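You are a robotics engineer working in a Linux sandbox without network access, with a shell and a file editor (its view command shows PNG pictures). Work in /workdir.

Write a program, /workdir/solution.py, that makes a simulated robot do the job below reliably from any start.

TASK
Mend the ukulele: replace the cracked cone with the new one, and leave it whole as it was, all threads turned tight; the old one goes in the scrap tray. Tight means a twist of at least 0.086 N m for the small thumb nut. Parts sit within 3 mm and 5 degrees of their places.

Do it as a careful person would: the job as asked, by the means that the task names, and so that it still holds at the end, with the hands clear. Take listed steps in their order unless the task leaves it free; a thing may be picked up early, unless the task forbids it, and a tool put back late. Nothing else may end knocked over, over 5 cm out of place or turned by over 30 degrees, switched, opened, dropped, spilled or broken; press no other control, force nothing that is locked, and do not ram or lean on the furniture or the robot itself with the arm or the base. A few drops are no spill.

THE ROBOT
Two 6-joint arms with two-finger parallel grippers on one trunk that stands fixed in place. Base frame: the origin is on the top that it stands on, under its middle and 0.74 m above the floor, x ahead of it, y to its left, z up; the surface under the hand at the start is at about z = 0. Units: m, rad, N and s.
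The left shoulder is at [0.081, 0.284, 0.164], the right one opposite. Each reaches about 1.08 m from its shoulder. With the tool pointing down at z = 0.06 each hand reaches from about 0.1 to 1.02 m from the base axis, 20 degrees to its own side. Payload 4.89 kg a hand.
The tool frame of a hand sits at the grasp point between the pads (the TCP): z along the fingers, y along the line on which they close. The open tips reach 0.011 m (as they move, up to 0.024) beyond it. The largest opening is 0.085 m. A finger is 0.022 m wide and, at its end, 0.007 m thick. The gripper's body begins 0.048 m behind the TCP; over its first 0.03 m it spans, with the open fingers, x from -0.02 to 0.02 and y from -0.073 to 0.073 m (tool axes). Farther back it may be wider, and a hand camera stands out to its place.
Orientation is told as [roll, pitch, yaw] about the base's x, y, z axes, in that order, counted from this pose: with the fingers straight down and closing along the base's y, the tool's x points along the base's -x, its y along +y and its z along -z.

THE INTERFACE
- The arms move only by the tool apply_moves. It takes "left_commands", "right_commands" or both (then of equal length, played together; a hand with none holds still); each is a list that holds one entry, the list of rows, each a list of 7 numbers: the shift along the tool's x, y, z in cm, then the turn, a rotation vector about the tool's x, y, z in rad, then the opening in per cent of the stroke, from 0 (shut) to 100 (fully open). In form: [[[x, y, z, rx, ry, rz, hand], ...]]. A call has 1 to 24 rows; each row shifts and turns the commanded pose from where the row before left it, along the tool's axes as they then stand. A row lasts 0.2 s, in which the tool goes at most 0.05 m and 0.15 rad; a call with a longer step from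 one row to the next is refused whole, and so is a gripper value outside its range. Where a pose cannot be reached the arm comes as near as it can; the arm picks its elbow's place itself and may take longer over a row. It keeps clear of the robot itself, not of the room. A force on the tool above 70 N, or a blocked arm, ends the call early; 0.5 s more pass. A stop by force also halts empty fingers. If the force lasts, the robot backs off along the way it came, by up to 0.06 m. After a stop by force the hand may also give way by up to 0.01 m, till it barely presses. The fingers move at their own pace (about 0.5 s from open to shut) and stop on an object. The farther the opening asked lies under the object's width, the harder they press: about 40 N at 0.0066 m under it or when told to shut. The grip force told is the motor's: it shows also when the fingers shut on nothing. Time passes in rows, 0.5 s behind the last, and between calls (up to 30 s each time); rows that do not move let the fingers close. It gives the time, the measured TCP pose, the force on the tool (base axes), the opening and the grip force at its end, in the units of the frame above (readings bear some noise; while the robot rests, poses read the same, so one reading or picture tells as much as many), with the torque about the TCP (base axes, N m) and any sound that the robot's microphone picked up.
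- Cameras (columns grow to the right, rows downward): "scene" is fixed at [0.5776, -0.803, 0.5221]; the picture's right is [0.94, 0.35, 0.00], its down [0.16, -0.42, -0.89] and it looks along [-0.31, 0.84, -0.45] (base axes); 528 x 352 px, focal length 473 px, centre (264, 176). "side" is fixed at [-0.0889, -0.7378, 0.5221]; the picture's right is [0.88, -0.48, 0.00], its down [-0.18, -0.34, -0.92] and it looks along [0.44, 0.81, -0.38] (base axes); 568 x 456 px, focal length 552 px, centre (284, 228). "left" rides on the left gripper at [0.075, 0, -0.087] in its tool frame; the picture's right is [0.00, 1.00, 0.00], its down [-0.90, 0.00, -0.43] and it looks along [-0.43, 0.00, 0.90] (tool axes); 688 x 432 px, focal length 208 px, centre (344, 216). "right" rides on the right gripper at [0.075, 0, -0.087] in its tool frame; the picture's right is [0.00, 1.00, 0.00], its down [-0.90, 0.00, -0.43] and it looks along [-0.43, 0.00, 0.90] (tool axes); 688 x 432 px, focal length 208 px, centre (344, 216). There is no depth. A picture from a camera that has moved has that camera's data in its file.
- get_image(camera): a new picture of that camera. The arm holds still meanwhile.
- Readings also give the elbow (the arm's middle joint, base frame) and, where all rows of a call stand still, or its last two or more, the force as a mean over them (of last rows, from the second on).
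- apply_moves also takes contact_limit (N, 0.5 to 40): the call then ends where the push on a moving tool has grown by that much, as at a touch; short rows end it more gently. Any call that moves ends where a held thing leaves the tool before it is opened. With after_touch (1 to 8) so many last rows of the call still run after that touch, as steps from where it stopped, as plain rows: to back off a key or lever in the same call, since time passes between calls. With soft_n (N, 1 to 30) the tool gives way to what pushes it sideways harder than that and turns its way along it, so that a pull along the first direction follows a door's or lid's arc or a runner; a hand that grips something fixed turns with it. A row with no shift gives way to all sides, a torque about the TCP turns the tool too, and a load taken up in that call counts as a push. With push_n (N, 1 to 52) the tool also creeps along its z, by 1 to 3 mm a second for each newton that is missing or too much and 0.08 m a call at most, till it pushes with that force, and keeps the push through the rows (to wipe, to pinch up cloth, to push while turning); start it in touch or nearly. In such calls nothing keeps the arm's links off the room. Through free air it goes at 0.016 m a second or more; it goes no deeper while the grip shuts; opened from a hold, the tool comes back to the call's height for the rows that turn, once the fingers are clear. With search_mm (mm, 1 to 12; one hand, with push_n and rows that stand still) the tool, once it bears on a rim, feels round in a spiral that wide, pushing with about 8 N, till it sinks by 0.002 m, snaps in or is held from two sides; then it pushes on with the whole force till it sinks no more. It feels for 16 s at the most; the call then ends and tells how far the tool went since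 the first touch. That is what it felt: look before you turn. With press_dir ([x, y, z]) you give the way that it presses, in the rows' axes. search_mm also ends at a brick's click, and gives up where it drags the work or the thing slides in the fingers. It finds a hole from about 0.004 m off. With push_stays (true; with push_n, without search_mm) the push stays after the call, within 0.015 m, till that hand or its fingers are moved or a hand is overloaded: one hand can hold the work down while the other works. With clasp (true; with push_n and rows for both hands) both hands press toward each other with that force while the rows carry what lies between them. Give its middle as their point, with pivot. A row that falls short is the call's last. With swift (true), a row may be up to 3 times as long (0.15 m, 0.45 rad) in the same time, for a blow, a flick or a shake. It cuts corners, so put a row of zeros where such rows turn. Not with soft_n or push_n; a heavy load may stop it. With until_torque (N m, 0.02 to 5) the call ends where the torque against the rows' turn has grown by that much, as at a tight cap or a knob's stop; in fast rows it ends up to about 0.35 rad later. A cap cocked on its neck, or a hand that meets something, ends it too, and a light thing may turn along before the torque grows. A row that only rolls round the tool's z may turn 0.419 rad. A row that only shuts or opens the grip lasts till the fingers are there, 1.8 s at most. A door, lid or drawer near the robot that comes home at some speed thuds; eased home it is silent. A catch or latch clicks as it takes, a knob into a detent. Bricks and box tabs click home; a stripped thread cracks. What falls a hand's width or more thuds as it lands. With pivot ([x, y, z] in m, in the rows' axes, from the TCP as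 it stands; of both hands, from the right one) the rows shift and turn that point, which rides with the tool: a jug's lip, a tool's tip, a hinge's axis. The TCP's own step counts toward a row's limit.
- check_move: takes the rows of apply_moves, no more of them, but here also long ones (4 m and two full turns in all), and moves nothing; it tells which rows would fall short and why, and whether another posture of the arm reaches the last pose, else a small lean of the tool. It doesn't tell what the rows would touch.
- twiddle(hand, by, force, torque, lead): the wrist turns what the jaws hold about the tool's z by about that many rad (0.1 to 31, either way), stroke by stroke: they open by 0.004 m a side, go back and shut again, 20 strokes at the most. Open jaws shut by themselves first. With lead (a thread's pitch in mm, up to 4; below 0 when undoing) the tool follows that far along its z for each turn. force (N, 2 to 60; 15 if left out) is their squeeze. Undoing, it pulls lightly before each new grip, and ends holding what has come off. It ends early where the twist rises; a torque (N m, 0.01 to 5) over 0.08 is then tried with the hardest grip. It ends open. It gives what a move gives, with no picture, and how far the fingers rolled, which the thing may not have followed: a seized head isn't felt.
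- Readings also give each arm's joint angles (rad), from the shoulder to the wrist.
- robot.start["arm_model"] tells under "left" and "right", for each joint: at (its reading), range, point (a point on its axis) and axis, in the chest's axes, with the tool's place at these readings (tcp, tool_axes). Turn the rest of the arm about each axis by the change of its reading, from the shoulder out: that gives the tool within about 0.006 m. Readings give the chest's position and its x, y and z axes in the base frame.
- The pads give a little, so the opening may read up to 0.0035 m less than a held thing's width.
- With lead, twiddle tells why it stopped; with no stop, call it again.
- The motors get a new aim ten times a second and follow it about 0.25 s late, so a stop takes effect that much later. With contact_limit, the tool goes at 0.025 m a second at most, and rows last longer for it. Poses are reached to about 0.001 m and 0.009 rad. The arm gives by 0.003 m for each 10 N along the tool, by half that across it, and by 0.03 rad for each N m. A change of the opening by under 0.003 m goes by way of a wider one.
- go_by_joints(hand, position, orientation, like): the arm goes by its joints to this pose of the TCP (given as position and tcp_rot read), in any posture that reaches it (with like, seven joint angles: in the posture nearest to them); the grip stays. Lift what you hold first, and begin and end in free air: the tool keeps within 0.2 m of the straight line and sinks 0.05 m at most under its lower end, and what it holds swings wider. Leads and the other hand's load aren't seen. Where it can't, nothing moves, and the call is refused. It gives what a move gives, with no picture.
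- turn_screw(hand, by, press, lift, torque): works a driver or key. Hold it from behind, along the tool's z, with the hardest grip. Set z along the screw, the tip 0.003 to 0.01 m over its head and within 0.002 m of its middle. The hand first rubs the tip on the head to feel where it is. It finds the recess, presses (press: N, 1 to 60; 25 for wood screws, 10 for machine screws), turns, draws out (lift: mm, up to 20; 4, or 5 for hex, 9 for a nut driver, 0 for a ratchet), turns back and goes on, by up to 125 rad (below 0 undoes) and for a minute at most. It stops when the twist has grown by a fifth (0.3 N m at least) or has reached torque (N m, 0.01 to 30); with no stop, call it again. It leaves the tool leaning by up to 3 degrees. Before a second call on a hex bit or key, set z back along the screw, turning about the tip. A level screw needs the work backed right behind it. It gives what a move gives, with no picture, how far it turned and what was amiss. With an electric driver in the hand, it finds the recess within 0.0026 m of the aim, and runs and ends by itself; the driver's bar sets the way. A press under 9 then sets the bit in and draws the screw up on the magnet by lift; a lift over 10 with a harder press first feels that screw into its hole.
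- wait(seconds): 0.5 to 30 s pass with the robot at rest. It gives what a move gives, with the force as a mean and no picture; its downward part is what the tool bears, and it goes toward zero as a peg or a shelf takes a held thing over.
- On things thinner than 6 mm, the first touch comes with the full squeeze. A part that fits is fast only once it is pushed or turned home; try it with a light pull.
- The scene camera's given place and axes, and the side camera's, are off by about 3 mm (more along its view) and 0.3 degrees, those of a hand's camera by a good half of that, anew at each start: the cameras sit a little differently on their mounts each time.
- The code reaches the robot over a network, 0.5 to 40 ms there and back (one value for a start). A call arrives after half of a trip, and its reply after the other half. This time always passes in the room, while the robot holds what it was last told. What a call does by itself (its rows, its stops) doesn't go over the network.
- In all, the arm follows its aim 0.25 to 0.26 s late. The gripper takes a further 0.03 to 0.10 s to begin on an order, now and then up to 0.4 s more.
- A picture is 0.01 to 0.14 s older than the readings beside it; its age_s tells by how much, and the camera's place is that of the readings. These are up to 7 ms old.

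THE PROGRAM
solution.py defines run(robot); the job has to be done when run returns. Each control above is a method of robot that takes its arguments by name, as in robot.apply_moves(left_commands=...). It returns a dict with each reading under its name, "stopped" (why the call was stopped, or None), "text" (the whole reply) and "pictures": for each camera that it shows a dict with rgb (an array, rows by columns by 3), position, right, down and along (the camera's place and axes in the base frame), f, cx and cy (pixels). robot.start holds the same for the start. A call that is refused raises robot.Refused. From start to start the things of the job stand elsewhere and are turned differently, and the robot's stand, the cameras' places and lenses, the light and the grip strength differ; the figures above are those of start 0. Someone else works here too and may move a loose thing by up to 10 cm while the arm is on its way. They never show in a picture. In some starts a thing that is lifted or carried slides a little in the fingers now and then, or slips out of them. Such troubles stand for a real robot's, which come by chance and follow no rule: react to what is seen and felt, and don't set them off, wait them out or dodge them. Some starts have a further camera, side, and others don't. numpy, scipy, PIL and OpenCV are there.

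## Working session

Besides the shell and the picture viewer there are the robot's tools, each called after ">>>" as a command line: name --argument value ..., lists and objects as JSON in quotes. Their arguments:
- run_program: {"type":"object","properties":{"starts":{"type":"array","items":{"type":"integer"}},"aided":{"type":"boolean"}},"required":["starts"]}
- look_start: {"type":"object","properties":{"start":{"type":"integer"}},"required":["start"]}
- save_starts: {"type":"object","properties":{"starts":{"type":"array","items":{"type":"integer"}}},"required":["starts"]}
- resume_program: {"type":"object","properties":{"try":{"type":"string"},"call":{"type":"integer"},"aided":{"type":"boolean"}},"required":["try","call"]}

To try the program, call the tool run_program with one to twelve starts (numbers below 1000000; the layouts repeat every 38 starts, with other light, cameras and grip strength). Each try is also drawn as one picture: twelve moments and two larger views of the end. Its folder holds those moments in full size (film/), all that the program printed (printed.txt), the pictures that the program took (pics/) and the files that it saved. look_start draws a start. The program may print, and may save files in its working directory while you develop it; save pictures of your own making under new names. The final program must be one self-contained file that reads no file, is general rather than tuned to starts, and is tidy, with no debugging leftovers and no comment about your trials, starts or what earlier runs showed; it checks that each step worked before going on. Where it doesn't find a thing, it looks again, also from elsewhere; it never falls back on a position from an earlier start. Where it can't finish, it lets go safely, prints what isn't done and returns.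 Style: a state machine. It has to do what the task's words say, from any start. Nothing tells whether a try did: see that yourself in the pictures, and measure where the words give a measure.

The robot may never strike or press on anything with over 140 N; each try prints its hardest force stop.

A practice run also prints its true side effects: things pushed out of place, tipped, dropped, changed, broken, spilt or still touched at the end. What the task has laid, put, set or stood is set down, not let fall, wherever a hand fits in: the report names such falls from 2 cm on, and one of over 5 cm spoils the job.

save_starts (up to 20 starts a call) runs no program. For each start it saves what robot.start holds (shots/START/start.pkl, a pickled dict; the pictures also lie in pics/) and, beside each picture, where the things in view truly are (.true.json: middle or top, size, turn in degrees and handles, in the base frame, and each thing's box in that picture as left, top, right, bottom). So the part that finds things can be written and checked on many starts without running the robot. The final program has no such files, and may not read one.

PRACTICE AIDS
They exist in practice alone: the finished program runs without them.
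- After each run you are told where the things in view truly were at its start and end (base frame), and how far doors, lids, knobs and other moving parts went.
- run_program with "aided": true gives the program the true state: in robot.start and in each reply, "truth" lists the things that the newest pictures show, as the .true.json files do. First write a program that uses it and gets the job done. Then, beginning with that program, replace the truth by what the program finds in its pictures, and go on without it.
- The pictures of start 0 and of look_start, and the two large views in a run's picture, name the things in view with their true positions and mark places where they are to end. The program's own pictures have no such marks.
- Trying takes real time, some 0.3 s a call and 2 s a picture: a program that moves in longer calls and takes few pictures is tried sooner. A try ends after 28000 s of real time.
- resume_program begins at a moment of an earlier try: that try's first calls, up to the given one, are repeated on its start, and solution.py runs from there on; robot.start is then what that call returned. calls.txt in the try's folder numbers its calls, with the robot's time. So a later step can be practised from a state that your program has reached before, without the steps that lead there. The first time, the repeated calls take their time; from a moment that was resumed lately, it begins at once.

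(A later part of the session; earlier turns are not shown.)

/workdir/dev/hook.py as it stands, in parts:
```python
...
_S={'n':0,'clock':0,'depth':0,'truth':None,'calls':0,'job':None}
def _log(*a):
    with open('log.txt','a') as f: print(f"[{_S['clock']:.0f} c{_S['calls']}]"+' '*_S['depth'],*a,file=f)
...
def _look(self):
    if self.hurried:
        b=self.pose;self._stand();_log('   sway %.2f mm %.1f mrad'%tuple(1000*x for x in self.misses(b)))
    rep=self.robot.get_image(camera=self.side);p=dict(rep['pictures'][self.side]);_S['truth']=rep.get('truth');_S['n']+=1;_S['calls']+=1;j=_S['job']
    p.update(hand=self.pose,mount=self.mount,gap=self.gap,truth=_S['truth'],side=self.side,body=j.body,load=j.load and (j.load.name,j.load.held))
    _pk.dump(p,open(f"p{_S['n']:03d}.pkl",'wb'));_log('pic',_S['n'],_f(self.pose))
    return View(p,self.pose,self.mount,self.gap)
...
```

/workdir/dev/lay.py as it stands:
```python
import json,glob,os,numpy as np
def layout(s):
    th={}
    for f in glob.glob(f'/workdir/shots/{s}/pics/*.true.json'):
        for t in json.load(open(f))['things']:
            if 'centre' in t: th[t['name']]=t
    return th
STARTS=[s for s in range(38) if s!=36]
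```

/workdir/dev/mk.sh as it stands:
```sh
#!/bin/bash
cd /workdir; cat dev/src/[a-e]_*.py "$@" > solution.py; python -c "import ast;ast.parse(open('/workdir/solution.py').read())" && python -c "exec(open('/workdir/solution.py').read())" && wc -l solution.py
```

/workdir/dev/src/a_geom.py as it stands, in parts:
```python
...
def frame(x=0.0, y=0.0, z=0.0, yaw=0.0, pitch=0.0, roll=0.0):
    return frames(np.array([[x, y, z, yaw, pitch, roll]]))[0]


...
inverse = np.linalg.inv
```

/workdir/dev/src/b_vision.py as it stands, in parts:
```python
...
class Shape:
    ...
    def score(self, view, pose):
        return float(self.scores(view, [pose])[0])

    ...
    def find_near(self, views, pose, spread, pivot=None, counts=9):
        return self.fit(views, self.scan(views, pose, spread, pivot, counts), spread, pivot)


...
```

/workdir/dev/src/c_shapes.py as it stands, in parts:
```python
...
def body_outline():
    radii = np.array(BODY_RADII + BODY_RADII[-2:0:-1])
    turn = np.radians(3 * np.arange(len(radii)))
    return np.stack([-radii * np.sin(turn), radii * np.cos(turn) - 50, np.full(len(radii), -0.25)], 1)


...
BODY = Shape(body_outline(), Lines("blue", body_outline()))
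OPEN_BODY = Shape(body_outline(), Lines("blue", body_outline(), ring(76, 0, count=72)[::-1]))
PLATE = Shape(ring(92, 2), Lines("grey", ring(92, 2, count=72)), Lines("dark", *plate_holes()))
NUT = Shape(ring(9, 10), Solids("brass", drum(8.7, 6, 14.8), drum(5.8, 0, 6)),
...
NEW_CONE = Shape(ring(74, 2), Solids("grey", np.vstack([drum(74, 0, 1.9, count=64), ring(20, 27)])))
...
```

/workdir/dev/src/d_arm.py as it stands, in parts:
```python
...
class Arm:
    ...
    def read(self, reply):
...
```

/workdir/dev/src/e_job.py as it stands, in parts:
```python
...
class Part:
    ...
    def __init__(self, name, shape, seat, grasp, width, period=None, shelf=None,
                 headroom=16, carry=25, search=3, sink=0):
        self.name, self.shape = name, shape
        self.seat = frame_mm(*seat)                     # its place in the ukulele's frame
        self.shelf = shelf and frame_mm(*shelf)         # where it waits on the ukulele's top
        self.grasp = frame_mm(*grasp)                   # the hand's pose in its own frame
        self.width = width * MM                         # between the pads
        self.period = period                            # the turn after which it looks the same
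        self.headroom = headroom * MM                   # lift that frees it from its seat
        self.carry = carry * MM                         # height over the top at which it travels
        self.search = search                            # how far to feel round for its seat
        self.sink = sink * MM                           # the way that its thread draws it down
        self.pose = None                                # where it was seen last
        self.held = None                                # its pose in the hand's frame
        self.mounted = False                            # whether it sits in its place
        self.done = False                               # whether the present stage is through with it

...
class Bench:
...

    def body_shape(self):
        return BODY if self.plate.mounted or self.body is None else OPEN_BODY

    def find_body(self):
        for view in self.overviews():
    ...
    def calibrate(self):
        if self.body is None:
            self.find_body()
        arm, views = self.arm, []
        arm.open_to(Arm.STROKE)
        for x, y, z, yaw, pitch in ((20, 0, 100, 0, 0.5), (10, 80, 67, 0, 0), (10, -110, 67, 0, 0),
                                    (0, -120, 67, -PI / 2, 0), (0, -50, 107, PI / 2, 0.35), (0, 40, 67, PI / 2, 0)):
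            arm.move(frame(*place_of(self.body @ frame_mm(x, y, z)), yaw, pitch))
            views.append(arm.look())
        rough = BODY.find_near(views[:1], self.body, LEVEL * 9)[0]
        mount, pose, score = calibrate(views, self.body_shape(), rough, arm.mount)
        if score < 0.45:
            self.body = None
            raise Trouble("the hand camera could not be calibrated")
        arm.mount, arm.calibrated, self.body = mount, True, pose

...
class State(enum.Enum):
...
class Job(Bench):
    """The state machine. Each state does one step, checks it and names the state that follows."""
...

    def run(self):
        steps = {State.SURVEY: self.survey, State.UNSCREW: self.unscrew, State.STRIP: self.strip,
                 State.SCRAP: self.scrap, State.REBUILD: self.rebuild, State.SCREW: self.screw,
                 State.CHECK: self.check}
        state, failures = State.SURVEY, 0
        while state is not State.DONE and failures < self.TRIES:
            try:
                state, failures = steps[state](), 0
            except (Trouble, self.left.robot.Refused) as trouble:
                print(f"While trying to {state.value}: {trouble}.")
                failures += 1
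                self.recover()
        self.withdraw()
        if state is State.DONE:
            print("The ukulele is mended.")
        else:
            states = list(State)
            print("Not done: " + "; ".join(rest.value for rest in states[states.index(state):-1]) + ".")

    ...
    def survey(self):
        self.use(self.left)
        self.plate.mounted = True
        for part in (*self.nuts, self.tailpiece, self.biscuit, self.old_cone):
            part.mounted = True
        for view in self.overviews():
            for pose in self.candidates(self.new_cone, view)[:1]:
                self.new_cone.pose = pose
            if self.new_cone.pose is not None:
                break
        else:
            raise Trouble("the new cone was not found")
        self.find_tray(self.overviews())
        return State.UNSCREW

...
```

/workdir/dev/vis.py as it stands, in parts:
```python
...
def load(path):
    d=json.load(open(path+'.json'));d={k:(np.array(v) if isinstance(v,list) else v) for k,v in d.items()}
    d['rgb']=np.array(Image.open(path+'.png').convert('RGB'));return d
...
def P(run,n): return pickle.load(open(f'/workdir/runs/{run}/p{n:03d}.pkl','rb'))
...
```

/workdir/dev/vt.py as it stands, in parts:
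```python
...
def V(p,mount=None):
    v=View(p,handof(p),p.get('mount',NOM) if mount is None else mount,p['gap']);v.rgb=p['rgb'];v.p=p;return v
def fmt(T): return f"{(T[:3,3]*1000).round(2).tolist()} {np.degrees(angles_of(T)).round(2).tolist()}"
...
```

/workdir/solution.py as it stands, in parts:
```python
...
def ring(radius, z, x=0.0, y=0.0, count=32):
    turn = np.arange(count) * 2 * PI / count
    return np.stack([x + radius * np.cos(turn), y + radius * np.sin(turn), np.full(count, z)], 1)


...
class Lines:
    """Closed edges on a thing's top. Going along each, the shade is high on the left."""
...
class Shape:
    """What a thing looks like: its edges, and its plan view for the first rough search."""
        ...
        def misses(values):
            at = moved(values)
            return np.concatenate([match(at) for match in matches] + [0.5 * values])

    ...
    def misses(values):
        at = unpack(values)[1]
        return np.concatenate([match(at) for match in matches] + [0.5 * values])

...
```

>>> run_program --starts '[0,3,14,22,24,25]' --aided true

```text
start 0: the program ran to its end; ended at 172 s after 150 calls; force stops 0; side effects: none; picture: runs/009_start0/film.png
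truly, at the start (base frame, m): new cone middle [0.253, 0.242, 0.014], turned 71.0 degrees; biscuit bridge middle [0.307, -0.02, 0.077], turned -90.0 degrees; cover plate middle [0.307, -0.02, 0.086], turned -90.0 degrees; tailpiece middle [0.307, 0.064, 0.081], turned -90.0 degrees; small thumb nut middle [0.307, 0.064, 0.086], turned -90.0 degrees; small thumb nut middle [0.373, -0.072, 0.083], turned -90.0 degrees; small thumb nut middle [0.241, -0.072, 0.083], turned -90.0 degrees; cracked cone middle [0.307, -0.02, 0.059], turned -90.0 degrees; scrap tray top [0.551, 0.222, 0.004], turned -78.0 degrees; leaflet middle [0.583, -0.13, 0.133], turned -84.0 degrees; scrap tray middle [0.551, 0.222, 0.018], turned -78.0 degrees; resonator ukulele middle [0.307, -0.218, 0.047], turned -90.0 degrees
truly, at the end (base frame, m): new cone middle [0.253, 0.242, 0.014], turned 71.0 degrees; biscuit bridge middle [0.307, -0.02, 0.077], turned -90.0 degrees; cover plate middle [0.307, -0.02, 0.086], turned -90.0 degrees; tailpiece middle [0.307, 0.064, 0.081], turned -90.0 degrees; small thumb nut middle [0.307, 0.064, 0.086], turned -90.0 degrees; small thumb nut middle [0.373, -0.072, 0.083], turned -90.0 degrees; small thumb nut middle [0.241, -0.072, 0.083], turned -90.0 degrees; cracked cone middle [0.307, -0.02, 0.059], turned -90.0 degrees; scrap tray top [0.551, 0.222, 0.004], turned -78.0 degrees; resonator ukulele middle [0.307, -0.218, 0.047], turned -90.0 degrees; leaflet middle [0.583, -0.13, 0.133], turned -84.0 degrees
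While trying to find the ukulele, the tray and the new cone: the hand camera could not be calibrated.
While trying to find the ukulele, the tray and the new cone: the hand camera could not be calibrated.
While trying to find the ukulele, the tray and the new cone: the hand camera could not be calibrated.
While trying to find the ukulele, the tray and the new cone: the hand camera could not be calibrated.
While trying to find the ukulele, the tray and the new cone: the hand camera could not be calibrated.
While trying to find the ukulele, the tray and the new cone: the hand camera could not be calibrated.
Not done: find the ukulele, the tray and the new cone; take off the thumb nuts; take off the tailpiece, the cover plate and the biscuit bridge; put the cracked cone in the scrap tray; fit the new cone, the biscuit bridge, the cover plate and the tailpiece; fit and tighten the thumb nuts; check the ukulele.

start 3: the program ran to its end; ended at 169 s after 149 calls; force stops 0; side effects: none; picture: runs/009_start3/film.png
truly, at the start (base frame, m): new cone middle [0.079, 0.27, 0.014], turned 78.0 degrees; biscuit bridge middle [0.307, -0.02, 0.077], turned -90.0 degrees; cover plate middle [0.307, -0.02, 0.086], turned -90.0 degrees; tailpiece middle [0.307, 0.064, 0.081], turned -90.0 degrees; small thumb nut middle [0.307, 0.064, 0.086], turned -90.0 degrees; small thumb nut middle [0.373, -0.072, 0.083], turned -90.0 degrees; small thumb nut middle [0.241, -0.072, 0.083], turned -90.0 degrees; cracked cone middle [0.307, -0.02, 0.059], turned -90.0 degrees; scrap tray top [0.524, 0.207, 0.004], turned -96.0 degrees; scrap tray middle [0.524, 0.207, 0.018], turned -96.0 degrees; leaflet middle [0.614, -0.152, 0.133], turned -93.0 degrees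; resonator ukulele middle [0.307, -0.218, 0.047], turned -90.0 degrees
truly, at the end (base frame, m): new cone middle [0.079, 0.27, 0.014], turned 78.0 degrees; biscuit bridge middle [0.307, -0.02, 0.077], turned -90.0 degrees; cover plate middle [0.307, -0.02, 0.086], turned -90.0 degrees; tailpiece middle [0.307, 0.064, 0.081], turned -90.0 degrees; small thumb nut middle [0.307, 0.064, 0.086], turned -90.0 degrees; small thumb nut middle [0.373, -0.072, 0.083], turned -90.0 degrees; small thumb nut middle [0.241, -0.072, 0.083], turned -90.0 degrees; cracked cone middle [0.307, -0.02, 0.059], turned -90.0 degrees; scrap tray top [0.524, 0.207, 0.004], turned -96.0 degrees; resonator ukulele middle [0.307, -0.218, 0.047], turned -90.0 degrees
While trying to find the ukulele, the tray and the new cone: the hand camera could not be calibrated.
While trying to find the ukulele, the tray and the new cone: the hand camera could not be calibrated.
While trying to find the ukulele, the tray and the new cone: the hand camera could not be calibrated.
While trying to find the ukulele, the tray and the new cone: the hand camera could not be calibrated.
While trying to find the ukulele, the tray and the new cone: the hand camera could not be calibrated.
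While trying to find the ukulele, the tray and the new cone: the hand camera could not be calibrated.
Not done: find the ukulele, the tray and the new cone; take off the thumb nuts; take off the tailpiece, the cover plate and the biscuit bridge; put the cracked cone in the scrap tray; fit the new cone, the biscuit bridge, the cover plate and the tailpiece; fit and tighten the thumb nuts; check the ukulele.

start 14: the program ran to its end; ended at 169 s after 149 calls; force stops 0; side effects: none; picture: runs/009_start14/film.png
truly, at the start (base frame, m): new cone middle [0.228, 0.292, 0.014], turned -173.0 degrees; biscuit bridge middle [0.307, -0.02, 0.077], turned -90.0 degrees; cover plate middle [0.307, -0.02, 0.086], turned -90.0 degrees; tailpiece middle [0.307, 0.064, 0.081], turned -90.0 degrees; small thumb nut middle [0.307, 0.064, 0.086], turned -90.0 degrees; small thumb nut middle [0.373, -0.072, 0.083], turned -90.0 degrees; small thumb nut middle [0.241, -0.072, 0.083], turned -90.0 degrees; cracked cone middle [0.307, -0.02, 0.059], turned -90.0 degrees; scrap tray top [0.516, 0.251, 0.004], turned -74.0 degrees; leaflet middle [0.618, -0.151, 0.133], turned -93.0 degrees; scrap tray middle [0.516, 0.251, 0.018], turned -74.0 degrees; resonator ukulele middle [0.307, -0.218, 0.047], turned -90.0 degrees
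truly, at the end (base frame, m): new cone middle [0.228, 0.292, 0.014], turned -173.0 degrees; biscuit bridge middle [0.307, -0.02, 0.077], turned -90.0 degrees; cover plate middle [0.307, -0.02, 0.086], turned -90.0 degrees; tailpiece middle [0.307, 0.064, 0.081], turned -90.0 degrees; small thumb nut middle [0.307, 0.064, 0.086], turned -90.0 degrees; small thumb nut middle [0.373, -0.072, 0.083], turned -90.0 degrees; small thumb nut middle [0.241, -0.072, 0.083], turned -90.0 degrees; cracked cone middle [0.307, -0.02, 0.059], turned -90.0 degrees; scrap tray top [0.516, 0.251, 0.004], turned -74.0 degrees; resonator ukulele middle [0.307, -0.218, 0.047], turned -90.0 degrees
While trying to find the ukulele, the tray and the new cone: the hand camera could not be calibrated.
While trying to find the ukulele, the tray and the new cone: the hand camera could not be calibrated.
While trying to find the ukulele, the tray and the new cone: the hand camera could not be calibrated.
While trying to find the ukulele, the tray and the new cone: the hand camera could not be calibrated.
While trying to find the ukulele, the tray and the new cone: the hand camera could not be calibrated.
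While trying to find the ukulele, the tray and the new cone: the hand camera could not be calibrated.
Not done: find the ukulele, the tray and the new cone; take off the thumb nuts; take off the tailpiece, the cover plate and the biscuit bridge; put the cracked cone in the scrap tray; fit the new cone, the biscuit bridge, the cover plate and the tailpiece; fit and tighten the thumb nuts; check the ukulele.

start 22: the program ran to its end; ended at 168 s after 149 calls; force stops 0; side effects: none; picture: runs/009_start22/film.png
truly, at the start (base frame, m): new cone middle [0.013, 0.184, 0.014], turned 98.0 degrees; biscuit bridge middle [0.257, -0.02, 0.077], turned -90.0 degrees; cover plate middle [0.257, -0.02, 0.086], turned -90.0 degrees; tailpiece middle [0.257, 0.064, 0.081], turned -90.0 degrees; small thumb nut middle [0.257, 0.064, 0.086], turned -90.0 degrees; small thumb nut middle [0.323, -0.072, 0.083], turned -90.0 degrees; small thumb nut middle [0.191, -0.072, 0.083], turned -90.0 degrees; cracked cone middle [0.257, -0.02, 0.059], turned -90.0 degrees; scrap tray top [0.476, 0.217, 0.004], turned -105.0 degrees; leaflet middle [0.541, -0.177, 0.133], turned -93.0 degrees; scrap tray middle [0.476, 0.217, 0.018], turned -105.0 degrees; resonator ukulele middle [0.257, -0.218, 0.047], turned -90.0 degrees
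truly, at the end (base frame, m): new cone middle [0.013, 0.184, 0.014], turned 98.0 degrees; biscuit bridge middle [0.257, -0.02, 0.077], turned -90.0 degrees; cover plate middle [0.257, -0.02, 0.086], turned -90.0 degrees; tailpiece middle [0.257, 0.064, 0.081], turned -90.0 degrees; small thumb nut middle [0.257, 0.064, 0.086], turned -90.0 degrees; small thumb nut middle [0.323, -0.072, 0.083], turned -90.0 degrees; small thumb nut middle [0.191, -0.072, 0.083], turned -90.0 degrees; cracked cone middle [0.257, -0.02, 0.059], turned -90.0 degrees; scrap tray top [0.476, 0.217, 0.004], turned -105.0 degrees; resonator ukulele middle [0.257, -0.218, 0.047], turned -90.0 degrees
While trying to find the ukulele, the tray and the new cone: the hand camera could not be calibrated.
While trying to find the ukulele, the tray and the new cone: the hand camera could not be calibrated.
While trying to find the ukulele, the tray and the new cone: the hand camera could not be calibrated.
While trying to find the ukulele, the tray and the new cone: the hand camera could not be calibrated.
While trying to find the ukulele, the tray and the new cone: the hand camera could not be calibrated.
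While trying to find the ukulele, the tray and the new cone: the hand camera could not be calibrated.
Not done: find the ukulele, the tray and the new cone; take off the thumb nuts; take off the tailpiece, the cover plate and the biscuit bridge; put the cracked cone in the scrap tray; fit the new cone, the biscuit bridge, the cover plate and the tailpiece; fit and tighten the thumb nuts; check the ukulele.

start 24: the program ran to its end; ended at 171 s after 149 calls; force stops 0; side effects: none; picture: runs/009_start24/film.png
truly, at the start (base frame, m): new cone middle [0.324, 0.274, 0.014], turned -71.0 degrees; biscuit bridge middle [0.357, 0.03, 0.077], turned -90.0 degrees; cover plate middle [0.357, 0.03, 0.086], turned -90.0 degrees; tailpiece middle [0.357, 0.114, 0.081], turned -90.0 degrees; small thumb nut middle [0.357, 0.114, 0.086], turned -90.0 degrees; small thumb nut middle [0.423, -0.022, 0.083], turned -90.0 degrees; small thumb nut middle [0.291, -0.022, 0.083], turned -90.0 degrees; cracked cone middle [0.357, 0.03, 0.059], turned -90.0 degrees; scrap tray top [0.615, 0.27, 0.004], turned -116.0 degrees; leaflet middle [0.673, -0.139, 0.133], turned -88.0 degrees; scrap tray middle [0.615, 0.27, 0.018], turned -116.0 degrees; resonator ukulele middle [0.357, -0.168, 0.047], turned -90.0 degrees
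truly, at the end (base frame, m): new cone middle [0.324, 0.274, 0.014], turned -71.0 degrees; biscuit bridge middle [0.357, 0.03, 0.077], turned -90.0 degrees; cover plate middle [0.357, 0.03, 0.086], turned -90.0 degrees; tailpiece middle [0.357, 0.114, 0.081], turned -90.0 degrees; small thumb nut middle [0.357, 0.114, 0.086], turned -90.0 degrees; small thumb nut middle [0.423, -0.022, 0.083], turned -90.0 degrees; small thumb nut middle [0.291, -0.022, 0.083], turned -90.0 degrees; cracked cone middle [0.357, 0.03, 0.059], turned -90.0 degrees; scrap tray top [0.615, 0.27, 0.004], turned -116.0 degrees; resonator ukulele middle [0.357, -0.168, 0.047], turned -90.0 degrees
While trying to find the ukulele, the tray and the new cone: the hand camera could not be calibrated.
While trying to find the ukulele, the tray and the new cone: the hand camera could not be calibrated.
While trying to find the ukulele, the tray and the new cone: the hand camera could not be calibrated.
While trying to find the ukulele, the tray and the new cone: the hand camera could not be calibrated.
While trying to find the ukulele, the tray and the new cone: the hand camera could not be calibrated.
While trying to find the ukulele, the tray and the new cone: the hand camera could not be calibrated.
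Not done: find the ukulele, the tray and the new cone; take off the thumb nuts; take off the tailpiece, the cover plate and the biscuit bridge; put the cracked cone in the scrap tray; fit the new cone, the biscuit bridge, the cover plate and the tailpiece; fit and tighten the thumb nuts; check the ukulele.

start 25: the program ran to its end; ended at 172 s after 149 calls; force stops 0; side effects: none; picture: runs/009_start25/film.png
truly, at the start (base frame, m): new cone middle [0.24, 0.374, 0.014], turned -99.0 degrees; biscuit bridge middle [0.357, 0.03, 0.077], turned -90.0 degrees; cover plate middle [0.357, 0.03, 0.086], turned -90.0 degrees; tailpiece middle [0.357, 0.114, 0.081], turned -90.0 degrees; small thumb nut middle [0.357, 0.114, 0.086], turned -90.0 degrees; small thumb nut middle [0.423, -0.022, 0.083], turned -90.0 degrees; small thumb nut middle [0.291, -0.022, 0.083], turned -90.0 degrees; cracked cone middle [0.357, 0.03, 0.059], turned -90.0 degrees; scrap tray top [0.486, 0.328, 0.004], turned -108.0 degrees; leaflet middle [0.632, -0.105, 0.133], turned -90.0 degrees; resonator ukulele middle [0.357, -0.168, 0.047], turned -90.0 degrees; scrap tray middle [0.486, 0.328, 0.018], turned -108.0 degrees
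truly, at the end (base frame, m): new cone middle [0.24, 0.374, 0.014], turned -99.0 degrees; biscuit bridge middle [0.357, 0.03, 0.077], turned -90.0 degrees; cover plate middle [0.357, 0.03, 0.086], turned -90.0 degrees; tailpiece middle [0.357, 0.114, 0.081], turned -90.0 degrees; small thumb nut middle [0.357, 0.114, 0.086], turned -90.0 degrees; small thumb nut middle [0.423, -0.022, 0.083], turned -90.0 degrees; small thumb nut middle [0.291, -0.022, 0.083], turned -90.0 degrees; cracked cone middle [0.357, 0.03, 0.059], turned -90.0 degrees; scrap tray top [0.486, 0.328, 0.004], turned -108.0 degrees; resonator ukulele middle [0.357, -0.168, 0.047], turned -90.0 degrees
While trying to find the ukulele, the tray and the new cone: the hand camera could not be calibrated.
While trying to find the ukulele, the tray and the new cone: the hand camera could not be calibrated.
While trying to find the ukulele, the tray and the new cone: the hand camera could not be calibrated.
While trying to find the ukulele, the tray and the new cone: the hand camera could not be calibrated.
While trying to find the ukulele, the tray and the new cone: the hand camera could not be calibrated.
While trying to find the ukulele, the tray and the new cone: the hand camera could not be calibrated.
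Not done: find the ukulele, the tray and the new cone; take off the thumb nuts; take off the tailpiece, the cover plate and the biscuit bridge; put the cracked cone in the scrap tray; fit the new cone, the biscuit bridge, the cover plate and the tailpiece; fit and tighten the thumb nuts; check the ukulele.
```

```bash
cd /workdir; head -24 runs/009_start0/log.txt | cut -c1-150; cat > /tmp/t5.py <<'EOF'
exec(open('/workdir/dev/vt.py').read())
for s in (0,3,14,22,24,25):
    ps=[P(f'009_start{s}',n) for n in range(1,8)];T0=frame(*lay.layout(s)['cover plate']['centre'][:2],.073)
    for sh in (BODY,OPEN_BODY):
        vs=[V(p) for p in ps[1:]];m,T,sc=calibrate(vs,sh,BODY.find_near(vs[:1],ps[1]['body'],np.array([.009,.009,0,.09,0,0]))[0],ps[0]['mount']);print(s,fmt(inverse(T0)@T),[round(sh.score(v,T),2) for v in vs],end=' | ')
    print()
EOF
python /tmp/t5.py
```

```text
[0 c0] ===== survey
[0 c0] > use left
[12 c7]      sway 0.10 mm 1.0 mrad
[12 c8]   pic 1 <378.0 19.7 351.4|0.0 25.3 -0.1>
[12 c8]     see BODY <307.1 -21.3 73.0|-0.0 0.0 0.0> s0.85 
[15 c10]      sway 0.33 mm 2.8 mrad
[15 c11]   pic 2 <327.1 -22.3 173.5|0.1 28.6 0.2>
[17 c13]      sway 0.22 mm 1.4 mrad
[17 c14]   pic 3 <319.6 58.2 138.8|-0.1 0.2 -0.5>
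[20 c16]      sway 0.14 mm 2.0 mrad
[20 c17]   pic 4 <316.5 -130.4 140.1|-0.1 -0.1 0.1>
[23 c19]      sway 0.24 mm 2.2 mrad
[23 c20]   pic 5 <306.0 -141.9 139.3|-89.8 0.4 0.1>
[30 c23]      sway 0.14 mm 1.1 mrad
[30 c24]   pic 6 <308.0 -71.0 180.1|90.1 20.2 0.2>
[32 c26]      sway 0.50 mm 4.1 mrad
[32 c27]   pic 7 <307.9 20.5 139.6|90.0 -0.1 -0.3>
[32 c27]     see BODY <307.2 -22.6 73.0|-0.3 0.0 0.0> s0.75 
[32 c27]   !! TROUBLE calibrate the hand camera could not be calibrated
[32 c27] > recover
[33 c28] ===== survey
[33 c28] > use left
[40 c31]      sway 0.14 mm 1.8 mrad
[40 c32]   pic 8 <379.4 19.2 351.2|-0.2 25.2 -0.2>
0 [-0.01, -0.05, 0.0] [-0.01, 0.0, 0.0] [0.83, 0.88, 0.82, 0.86, 0.91, 0.85] | 0 [-0.01, -0.05, 0.0] [-0.01, 0.0, 0.0] [0.46, 0.52, 0.51, 0.55, 0.51, 0.42] | 
3 [0.03, -0.05, 0.0] [-0.07, 0.0, 0.0] [0.81, 0.87, 0.82, 0.85, 0.87, 0.86] | 3 [0.03, -0.05, 0.0] [-0.07, 0.0, 0.0] [0.45, 0.52, 0.51, 0.53, 0.48, 0.43] | 
14 [0.07, -0.12, 0.0] [-0.04, 0.0, 0.0] [0.8, 0.86, 0.81, 0.84, 0.88, 0.85] | 14 [0.07, -0.12, 0.0] [-0.04, 0.0, 0.0] [0.44, 0.51, 0.51, 0.53, 0.47, 0.42] | 
22 [0.12, -0.2, 0.0] [-0.04, 0.0, 0.0] [0.82, 0.87, 0.81, 0.85, 0.85, 0.87] | 22 [0.12, -0.2, 0.0] [-0.04, 0.0, 0.0] [0.46, 0.51, 0.51, 0.54, 0.47, 0.44] | 
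24 [0.05, 0.05, 0.0] [0.05, 0.0, 0.0] [0.81, 0.82, 0.81, 0.84, 0.88, 0.85] | 24 [0.05, 0.05, 0.0] [0.05, 0.0, 0.0] [0.44, 0.49, 0.5, 0.54, 0.49, 0.43] | 
25 [0.02, -0.06, 0.0] [0.01, 0.0, 0.0] [0.83, 0.88, 0.83, 0.82, 0.92, 0.86] | 25 [0.03, -0.06, 0.0] [0.01, 0.0, 0.0] [0.46, 0.53, 0.52, 0.51, 0.49, 0.43] | 
```

```bash
cd /workdir; python - <<'EOF'
s=open('dev/src/c_shapes.py').read()
s=s.replace('''OPEN_BODY = Shape(body_outline(), Lines("blue", body_outline(), ring(76, 0, count=72)[::-1]))
''','')
open('dev/src/c_shapes.py','w').write(s)
s=open('dev/src/e_job.py').read()
s=s.replace('''    def body_shape(self):
        return BODY if self.plate.mounted or self.body is None else OPEN_BODY

''','').replace('self.body_shape()','BODY')
s=s.replace('''        self.mounted = False                            # whether it sits in its place''','''        self.mounted = shape is not NEW_CONE            # whether it sits in its place''')
s=s.replace('''        self.plate.mounted = True
        for part in (*self.nuts, self.tailpiece, self.biscuit, self.old_cone):
            part.mounted = True
''','')
open('dev/src/e_job.py','w').write(s)
s=open('dev/hook.py').read()
s=s.replace("_log('   sway %.2f mm %.1f mrad'%tuple(1000*x for x in self.misses(b)))","pass")
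open('dev/hook.py','w').write(s)
EOF
cat > dev/res.py <<'EOF'
"""usage: res.py run snapcall [extra.py]  -> builds solution.py that resumes from this snapshot"""
import sys,pickle,base64,subprocess,glob
run,call=sys.argv[1],int(sys.argv[2])
snap=pickle.load(open(f'/workdir/runs/{run}/snap{call:04d}.pkl','rb'))
st=pickle.load(open('/workdir/shots/3/start.pkl','rb'))
snap['fill']={'arm_model':st['arm_model'],'chest position':st['chest position'],'pictures':{k:{a:b for a,b in v.items() if a!='rgb'} for k,v in st['pictures'].items()}}
state=[l.split()[-1] for l in open(f'/workdir/runs/{run}/log.txt') if f' c{call}] =====' in l][-1]
open('/tmp/resume.py','w').write(f'''
_SNAP=_pk.loads(__import__('base64').b64decode({base64.b64encode(pickle.dumps(snap))!r}))
class _Rb:
    def __init__(s,r): s.r=r;s.start=dict(r.start);s.start.update(_SNAP['fill'])
    def __getattr__(s,k): return getattr(s.r,k)
def _restore(robot):
    j=Job(_Rb(robot));parts=[*j.nuts,j.tailpiece,j.plate,j.biscuit,j.old_cone,j.new_cone]
    for p,d in zip(parts,_SNAP['parts']): p.__dict__.update(d)
    for a,d in zip((j.left,j.right),_SNAP['arms']): a.__dict__.update(d)
    j.arm=getattr(j,_SNAP['arm']);j.load=next((p for p in parts if p.name==_SNAP['load']),None);j.body=_SNAP['body'];j.tray=_SNAP['tray']
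    _S['job']=j;_S['calls']={call};return j
def _go(j): j.run(State.{state.upper()})
def run(robot):
    try: _go(_restore(robot))
    except Exception:
        _log(_tb.format_exc());print(_tb.format_exc()[-600:])
''')
subprocess.run(['/workdir/dev/mk.sh','dev/hook.py','/tmp/resume.py',*sys.argv[3:]]);print(state)
EOF
sed -i 's/    def run(self):/    def run(self, state=State.SURVEY):/; s/        state, failures = State.SURVEY, 0/        failures = 0/' dev/src/e_job.py; dev/mk.sh dev/hook.py; sed -n '5,12p' runs/009_start0/calls.txt
```

```text
1227 solution.py
5 9.9 s apply_moves
6 11.3 s apply_moves
7 12.0 s apply_moves
8 12.1 s get_image
9 14.1 s apply_moves
10 14.8 s apply_moves
11 14.8 s get_image
12 16.2 s apply_moves
```

>>> run_program --starts '[3,24]' --aided true

```text
start 3: the program ran to its end; ended at 1058 s after 498 calls; force stops 3, the hardest at 70 N; side effects: none; picture: runs/010_start3/film.png
truly, at the start (base frame, m): new cone middle [0.079, 0.27, 0.014], turned 78.0 degrees; biscuit bridge middle [0.307, -0.02, 0.077], turned -90.0 degrees; cover plate middle [0.307, -0.02, 0.086], turned -90.0 degrees; tailpiece middle [0.307, 0.064, 0.081], turned -90.0 degrees; small thumb nut middle [0.307, 0.064, 0.086], turned -90.0 degrees; small thumb nut middle [0.373, -0.072, 0.083], turned -90.0 degrees; small thumb nut middle [0.241, -0.072, 0.083], turned -90.0 degrees; cracked cone middle [0.307, -0.02, 0.059], turned -90.0 degrees; scrap tray top [0.524, 0.207, 0.004], turned -96.0 degrees; scrap tray middle [0.524, 0.207, 0.018], turned -96.0 degrees; leaflet middle [0.614, -0.152, 0.133], turned -93.0 degrees; resonator ukulele middle [0.307, -0.218, 0.047], turned -90.0 degrees
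truly, at the end (base frame, m): new cone middle [0.305, -0.02, 0.059], turned 76.0 degrees; biscuit bridge middle [0.302, -0.074, 0.064], turned -12.0 degrees; cover plate middle [0.305, 0.222, 0.013], turned -89.0 degrees; tailpiece middle [0.364, -0.168, 0.079], turned -89.0 degrees; small thumb nut middle [0.303, -0.133, 0.081], turned -90.0 degrees; small thumb nut middle [0.359, -0.125, 0.082], turned -93.0 degrees; small thumb nut middle [0.256, -0.127, 0.081], turned -89.0 degrees; cracked cone middle [0.524, 0.207, 0.018], turned -90.0 degrees; scrap tray top [0.524, 0.207, 0.004], turned -96.0 degrees; resonator ukulele middle [0.307, -0.216, 0.047], turned -90.0 degrees; scrap tray middle [0.524, 0.207, 0.018], turned -96.0 degrees; leaflet middle [0.614, -0.152, 0.133], turned -93.0 degrees
While trying to take off the tailpiece, the cover plate and the biscuit bridge: the part left the fingers.
While trying to fit the new cone, the biscuit bridge, the cover plate and the tailpiece: the part left the fingers.
While trying to fit the new cone, the biscuit bridge, the cover plate and the tailpiece: the arm was stopped on its way.
While trying to fit the new cone, the biscuit bridge, the cover plate and the tailpiece: the arm was stopped on its way.
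While trying to fit the new cone, the biscuit bridge, the cover plate and the tailpiece: the arm was stopped on its way.
While trying to fit the new cone, the biscuit bridge, the cover plate and the tailpiece: the left arm cannot get there.
~~~^^
  File "solution.py", line 984, in run
    self.recover()
    ~~~~~~~~~~~~^^
  File "solution.py", line 1172, in w
    try: r=fn(self,*a,**k)
           ~~^^^^^^^^^^^^^
  File "solution.py", line 999, in recover
    arm.rise_to(CLEAR, 0.015)
    ~~~~~~~~~~~^^^^^^^^^^^^^^
  File "solution.py", line 574, in rise_to
    self.move(raised(self.pose, height - self.pose[2, 3]), step)
    ~~~~~~~~~^^^^^^^^^^^^^^^^^^^^^^^^^^^^^^^^^^^^^^^^^^^^^^^^^^^
  File "solution.py", line 538, in move
    raise Trouble(f"the {self.side} arm cannot get there")
<run_path>.Trouble: the left arm cannot get there

start 24: the program ran to its end; ended at 975 s after 448 calls; force stops 3, the hardest at 70 N; side effects: none; picture: runs/010_start24/film.png
truly, at the start (base frame, m): new cone middle [0.324, 0.274, 0.014], turned -71.0 degrees; biscuit bridge middle [0.357, 0.03, 0.077], turned -90.0 degrees; cover plate middle [0.357, 0.03, 0.086], turned -90.0 degrees; tailpiece middle [0.357, 0.114, 0.081], turned -90.0 degrees; small thumb nut middle [0.357, 0.114, 0.086], turned -90.0 degrees; small thumb nut middle [0.423, -0.022, 0.083], turned -90.0 degrees; small thumb nut middle [0.291, -0.022, 0.083], turned -90.0 degrees; cracked cone middle [0.357, 0.03, 0.059], turned -90.0 degrees; scrap tray top [0.615, 0.27, 0.004], turned -116.0 degrees; leaflet middle [0.673, -0.139, 0.133], turned -88.0 degrees; scrap tray middle [0.615, 0.27, 0.018], turned -116.0 degrees; resonator ukulele middle [0.357, -0.168, 0.047], turned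 -90.0 degrees
truly, at the end (base frame, m): new cone middle [0.324, 0.274, 0.014], turned -71.0 degrees; biscuit bridge middle [0.355, 0.03, 0.077], turned -90.0 degrees; cover plate middle [0.355, 0.03, 0.086], turned -89.0 degrees; tailpiece middle [0.355, 0.114, 0.081], turned -86.0 degrees; small thumb nut middle [0.354, -0.084, 0.081], turned -91.0 degrees; small thumb nut middle [0.377, -0.075, 0.082], turned -103.0 degrees; small thumb nut middle [0.314, -0.078, 0.082], turned -90.0 degrees; cracked cone middle [0.355, 0.03, 0.059], turned -90.0 degrees; scrap tray top [0.615, 0.27, 0.004], turned -116.0 degrees; resonator ukulele middle [0.356, -0.168, 0.047], turned -90.0 degrees; scrap tray middle [0.615, 0.27, 0.018], turned -116.0 degrees; leaflet middle [0.673, -0.139, 0.133], turned -88.0 degrees
While trying to take off the thumb nuts: the arm was stopped on its way.
While trying to take off the thumb nuts: the near nut was not found.
While trying to take off the thumb nuts: the near nut was not found.
While trying to take off the thumb nuts: the arm was stopped on its way.
While trying to take off the thumb nuts: the arm was stopped on its way.
While trying to take off the thumb nuts: the left arm cannot get there.
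~~~^^
  File "solution.py", line 984, in run
    self.recover()
    ~~~~~~~~~~~~^^
  File "solution.py", line 1172, in w
    try: r=fn(self,*a,**k)
           ~~^^^^^^^^^^^^^
  File "solution.py", line 999, in recover
    arm.rise_to(CLEAR, 0.015)
    ~~~~~~~~~~~^^^^^^^^^^^^^^
  File "solution.py", line 574, in rise_to
    self.move(raised(self.pose, height - self.pose[2, 3]), step)
    ~~~~~~~~~^^^^^^^^^^^^^^^^^^^^^^^^^^^^^^^^^^^^^^^^^^^^^^^^^^^
  File "solution.py", line 538, in move
    raise Trouble(f"the {self.side} arm cannot get there")
<run_path>.Trouble: the left arm cannot get there
```

```bash
cd /workdir; grep -n -B14 -A22 "TROUBLE" runs/010_start24/log.txt | head -75 | cut -c1-170
```

```text
183-[706 c182]     see NUT <344.3 124.6 73.0|-0.0 0.0 0.0> s0.26 TRUE(377 -74 f70 y-13 t90)
184-[706 c182]     see NUT <361.3 124.9 73.0|-0.0 0.0 0.0> s0.29 TRUE(377 -74 f70 y-13 t90)
185-[706 c182]     see NUT <360.3 100.3 73.0|-0.0 0.0 0.0> s0.30 TRUE(377 -74 f70 y-13 t90)
186-[706 c182]     see NUT <345.4 99.8 73.0|-0.0 0.0 0.0> s0.29 TRUE(377 -74 f70 y-13 t90)
187-[706 c182]     see NUT <349.6 96.9 73.0|-0.0 0.0 0.0> s0.53 TRUE(377 -74 f70 y-13 t90)
188-[706 c182]     see NUT <349.6 183.0 0.0|-0.0 0.0 0.0> s0.28 TRUE(377 -74 f70 y-13 t90)
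189-[706 c182]     see NUT <372.0 182.2 0.0|-0.0 0.0 0.0> s0.37 TRUE(377 -74 f70 y-13 t90)
190-[706 c182]     see NUT <366.5 147.8 0.0|-0.0 0.0 0.0> s0.45 TRUE(377 -74 f70 y-13 t90)
191-[706 c182]     see NUT <350.0 147.8 0.0|-0.0 0.0 0.0> s0.34 TRUE(377 -74 f70 y-13 t90)
192-[706 c182]     see NUT <372.1 182.2 0.0|-0.0 0.0 0.0> s0.37 TRUE(377 -74 f70 y-13 t90)
193-[712 c187]   pic 38 <350.4 96.7 134.1|0.0 -0.1 -0.2>
194-[712 c187]     see BODY <354.6 31.6 73.0|0.7 0.0 0.0> s0.88 
195-[712 c187]     see NUT <357.6 98.3 73.0|-0.0 0.0 0.0> s0.27 TRUE(377 -74 f70 y-13 t90)
196-[715 c190]   STOP stopped in row 2 (left hand): the force on the tool passed its limit at 70 N (the readings are from after the stop); the commanded pose is now the m
197:[715 c190]   !! TROUBLE find the arm was stopped on its way
198-[715 c190] > recover
199-[717 c192] ===== unscrew
200-[717 c192] > pick near nut
201-[717 c192]  > find near nut
202-[721 c197]   pic 39 <308.4 -77.3 133.0|-0.1 0.5 -0.2>
203-[721 c197]     see BODY <353.9 32.2 73.0|0.7 0.0 0.0> s0.92 
204-[721 c197]     see NUT <313.5 -77.5 73.0|-0.0 0.0 0.0> s0.49 TRUE(313 -78 f71 y0 t90)
205-[726 c202]   pic 40 <379.7 19.0 349.4|0.2 25.2 -0.1>
206-[726 c202]     see NUT <344.5 128.5 73.0|-0.0 0.0 0.0> s0.29 TRUE(377 -74 f70 y-13 t90)
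207-[726 c202]     see NUT <361.8 128.5 73.0|-0.0 0.0 0.0> s0.30 TRUE(377 -74 f70 y-13 t90)
208-[726 c202]     see NUT <353.0 112.0 73.0|-0.0 0.0 0.0> s0.53 TRUE(377 -74 f70 y-13 t90)
209-[726 c202]     see NUT <353.0 112.0 73.0|-0.0 0.0 0.0> s0.53 TRUE(377 -74 f70 y-13 t90)
210-[726 c202]     see NUT <361.8 128.5 73.0|-0.0 0.0 0.0> s0.30 TRUE(377 -74 f70 y-13 t90)
211-[726 c202]     see NUT <365.3 152.1 0.0|-0.0 0.0 0.0> s0.35 TRUE(377 -74 f70 y-13 t90)
212-[726 c202]     see NUT <342.2 151.7 0.0|-0.0 0.0 0.0> s0.35 TRUE(377 -74 f70 y-13 t90)
213-[726 c202]     see NUT <365.4 152.1 0.0|-0.0 0.0 0.0> s0.35 TRUE(377 -74 f70 y-13 t90)
214-[726 c202]     see NUT <342.2 151.7 0.0|-0.0 0.0 0.0> s0.35 TRUE(377 -74 f70 y-13 t90)
215-[731 c207]   pic 41 <352.9 112.6 133.4|-0.1 -0.1 0.2>
216-[731 c207]     see BODY <354.1 31.7 73.0|0.7 0.0 0.0> s0.87 
217-[731 c207]     see NUT <347.6 115.8 73.0|-0.0 0.0 0.0> s0.33 TRUE(377 -74 f70 y-13 t90)
218-[732 c209]   pic 42 <352.8 111.6 133.4|0.3 -0.1 -0.2>
219-[732 c209]     see BODY <354.2 31.8 73.0|0.6 0.0 0.0> s0.87 
--
243-[766 c244]     see NUT <344.0 97.0 73.0|-0.0 0.0 0.0> s0.24 TRUE(377 -74 f70 y-13 t90)
244-[766 c244]     see NUT <361.2 124.3 73.0|-0.0 0.0 0.0> s0.24 TRUE(377 -74 f70 y-13 t90)
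245-[766 c244]     see NUT <343.9 124.2 73.0|-0.0 0.0 0.0> s0.27 TRUE(377 -74 f70 y-13 t90)
246-[766 c244]     see NUT <361.8 96.7 73.0|-0.0 0.0 0.0> s0.23 TRUE(377 -74 f70 y-13 t90)
247-[766 c244]     see NUT <377.3 -75.3 73.0|-0.0 0.0 0.0> s0.44 TRUE(377 -74 f70 y-13 t90)
248-[766 c244]     see NUT <349.4 156.0 0.0|-0.0 0.0 0.0> s0.32 TRUE(377 -74 f70 y-13 t90)
249-[766 c244]     see NUT <371.0 181.7 0.0|-0.0 0.0 0.0> s0.38 TRUE(377 -74 f70 y-13 t90)
250-[766 c244]     see NUT <373.1 143.1 0.0|-0.0 0.0 0.0> s0.35 TRUE(377 -74 f70 y-13 t90)
251-[766 c244]     see NUT <349.3 182.5 0.0|-0.0 0.0 0.0> s0.30 TRUE(377 -74 f70 y-13 t90)
252-[771 c249]   pic 50 <378.2 -75.7 133.8|-0.4 -0.3 -0.1>
253-[771 c249]     see BODY <354.0 31.9 73.0|0.6 0.0 0.0> s0.80 
254-[771 c249]     see NUT <372.5 -73.4 73.0|-0.0 0.0 0.0> s0.24 TRUE(377 -74 f70 y-13 t90)
255-[777 c255]   pic 51 <370.5 181.9 60.8|0.1 -0.1 -0.1>
256-[777 c255]     see NUT <362.8 177.3 0.0|-0.0 0.0 0.0> s0.13 TRUE(377 -74 f70 y-13 t90)
257:[777 c255]   !! TROUBLE find the near nut was not found
258-[777 c255] > recover
259-[780 c257] ===== unscrew
260-[780 c257] > pick near nut
261-[780 c257]  > find near nut
262-[786 c263]   pic 52 <309.2 -77.4 132.9|0.1 -0.1 0.0>
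263-[786 c263]     see BODY <353.8 30.9 73.0|0.7 0.0 0.0> s0.91 
264-[786 c263]     see NUT <313.3 -77.8 73.0|-0.0 0.0 0.0> s0.45 TRUE(313 -78 f72 y0 t90)
265-[791 c268]   pic 53 <380.6 19.6 349.4|0.1 25.0 0.2>
266-[791 c268]     see NUT <362.1 126.9 73.0|-0.0 0.0 0.0> s0.31 TRUE(377 -75 f70 y-13 t90)
267-[791 c268]     see NUT <344.9 126.0 73.0|-0.0 0.0 0.0> s0.28 TRUE(377 -75 f70 y-13 t90)
268-[791 c268]     see NUT <362.1 126.8 73.0|-0.0 0.0 0.0> s0.31 TRUE(377 -75 f70 y-13 t90)
269-[791 c268]     see NUT <344.9 126.1 73.0|-0.0 0.0 0.0> s0.28 TRUE(377 -75 f70 y-13 t90)
270-[791 c268]     see NUT <345.3 103.5 73.0|-0.0 0.0 0.0> s0.25 TRUE(377 -75 f70 y-13 t90)
271-[791 c268]     see NUT <365.5 149.6 0.0|-0.0 0.0 0.0> s0.33 TRUE(377 -75 f70 y-13 t90)
272-[791 c268]     see NUT <342.1 148.8 0.0|-0.0 0.0 0.0> s0.32 TRUE(377 -75 f70 y-13 t90)
273-[791 c268]     see NUT <342.2 148.8 0.0|-0.0 0.0 0.0> s0.32 TRUE(377 -75 f70 y-13 t90)
274-[791 c268]     see NUT <365.6 149.7 0.0|-0.0 0.0 0.0> s0.33 TRUE(377 -75 f70 y-13 t90)
275-[795 c271]   pic 54 <360.7 299.9 348.8|0.1 25.5 0.1>
276-[795 c271]     see NUT <378.2 -62.6 73.0|-0.0 0.0 0.0> s0.25 TRUE(377 -75 f70 y-13 t90)
277-[795 c271]     see NUT <346.5 99.3 73.0|-0.0 0.0 0.0> s0.69 TRUE(377 -75 f70 y-13 t90)
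278-[795 c271]     see NUT <360.6 99.2 73.0|-0.0 0.0 0.0> s0.71 TRUE(377 -75 f70 y-13 t90)
279-[795 c271]     see NUT <311.2 -69.0 73.0|-0.0 0.0 0.0> s0.49 TRUE(313 -78 f72 y0 t90)
```

```bash
cd /workdir; grep -n "TROUBLE\|STOP" runs/010_start3/log.txt | cut -c1-150; grep -B8 -A3 "TROUBLE.*left the fingers" runs/010_start3/log.txt | cut -c1-150
```

```text
34:[233 c57]  STOP it has come off its thread and is still held
67:[429 c80]  STOP it has come off its thread and is still held
99:[631 c115]  STOP it has come off its thread and is still held
227:[732 c211]    STOP stopped in row 1 (left hand): the held thing left the tool; the commanded pose is now the measured one
229:[732 c211]    !! TROUBLE check_hold the part left the fingers
393:[894 c354]   STOP stopped in row 7 (left hand): the held thing left the tool; the commanded pose is now the measured one
395:[894 c354]   !! TROUBLE carry the part left the fingers
418:[925 c383]   STOP stopped in row 2 (left hand): the force on the tool passed its limit at 70 N (the readings are from after the stop); the command
419:[925 c383]   !! TROUBLE find the arm was stopped on its way
448:[967 c419]   STOP stopped in row 3 (left hand): the force on the tool passed its limit at 70 N (the readings are from after the stop); the command
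449:[967 c419]   !! TROUBLE find the arm was stopped on its way
477:[1009 c455]   STOP stopped in row 3 (left hand): the force on the tool passed its limit at 70 N (the readings are from after the stop); the comman
478:[1009 c455]   !! TROUBLE find the arm was stopped on its way
509:[1055 c496]   !! TROUBLE find the left arm cannot get there
511:[1058 c498]  !! TROUBLE recover the left arm cannot get there
[729 c209]   pic 41 <305.4 -18.6 104.5|0.3 -0.1 0.0>
[729 c209]     see BISCUIT <305.6 -18.7 66.0|1.3 0.0 0.0> s0.83 TRUE(305 -18 f66 y0 t0)
[729 c209]  take biscuit bridge <305.9 -18.6 66.0|0.4 0.0 0.0> -> None <0.1 -0.1 -38.5|1.0 0.1 0.0>
[729 c209] > set_down <248.0 -169.1 73.0|0.5 0.0 0.0>
[729 c209]  > carry <248.0 -169.1 73.0|0.5 0.0 0.0> 0.0080
[731 c210]      ~ <305.7 -18.7 95.1|1.3 0.0 0.0> TRUE(305 -18 f66 y0 t0) gap4.6
[732 c211]    STOP stopped in row 1 (left hand): the held thing left the tool; the commanded pose is now the measured one
[732 c211]       ~ <305.7 -18.7 95.0|1.3 0.0 0.0> TRUE(305 -18 f66 y0 t0) gap0.0
[732 c211]    !! TROUBLE check_hold the part left the fingers
[732 c211] > recover
[733 c213] ===== strip
[733 c213] > pick biscuit bridge
--
[890 c350]  > carry <305.1 -18.6 66.0|0.4 0.0 0.0> 0.0090
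[891 c351]      ~ <247.9 -169.3 94.5|0.7 -0.0 0.1> TRUE(248 -169 f94 y0 t0) gap3.8
[892 c352]       ~ <247.8 -169.3 94.4|0.7 -0.0 0.1> TRUE(248 -169 f94 y0 t0) gap3.8
[892 c353]    pic 70 <248.0 -169.1 132.9|0.2 0.1 0.1>
[892 c353]      see BISCUIT <248.2 -169.3 92.1|0.7 2.4 0.1> s0.90 TRUE(248 -169 f94 y0 t0)
[892 c353]   check_hold -> False <-0.2 -0.3 -38.5|0.5 -0.1 -0.0>
[894 c354]   STOP stopped in row 7 (left hand): the held thing left the tool; the commanded pose is now the measured one
[894 c354]      ~ <280.9 -81.8 94.8|0.6 0.1 -0.2> TRUE(302 -73 f40 y78 t149) gap0.0
[894 c354]   !! TROUBLE carry the part left the fingers
[894 c354] > recover
[895 c356] ===== rebuild
[895 c356] > use left
```

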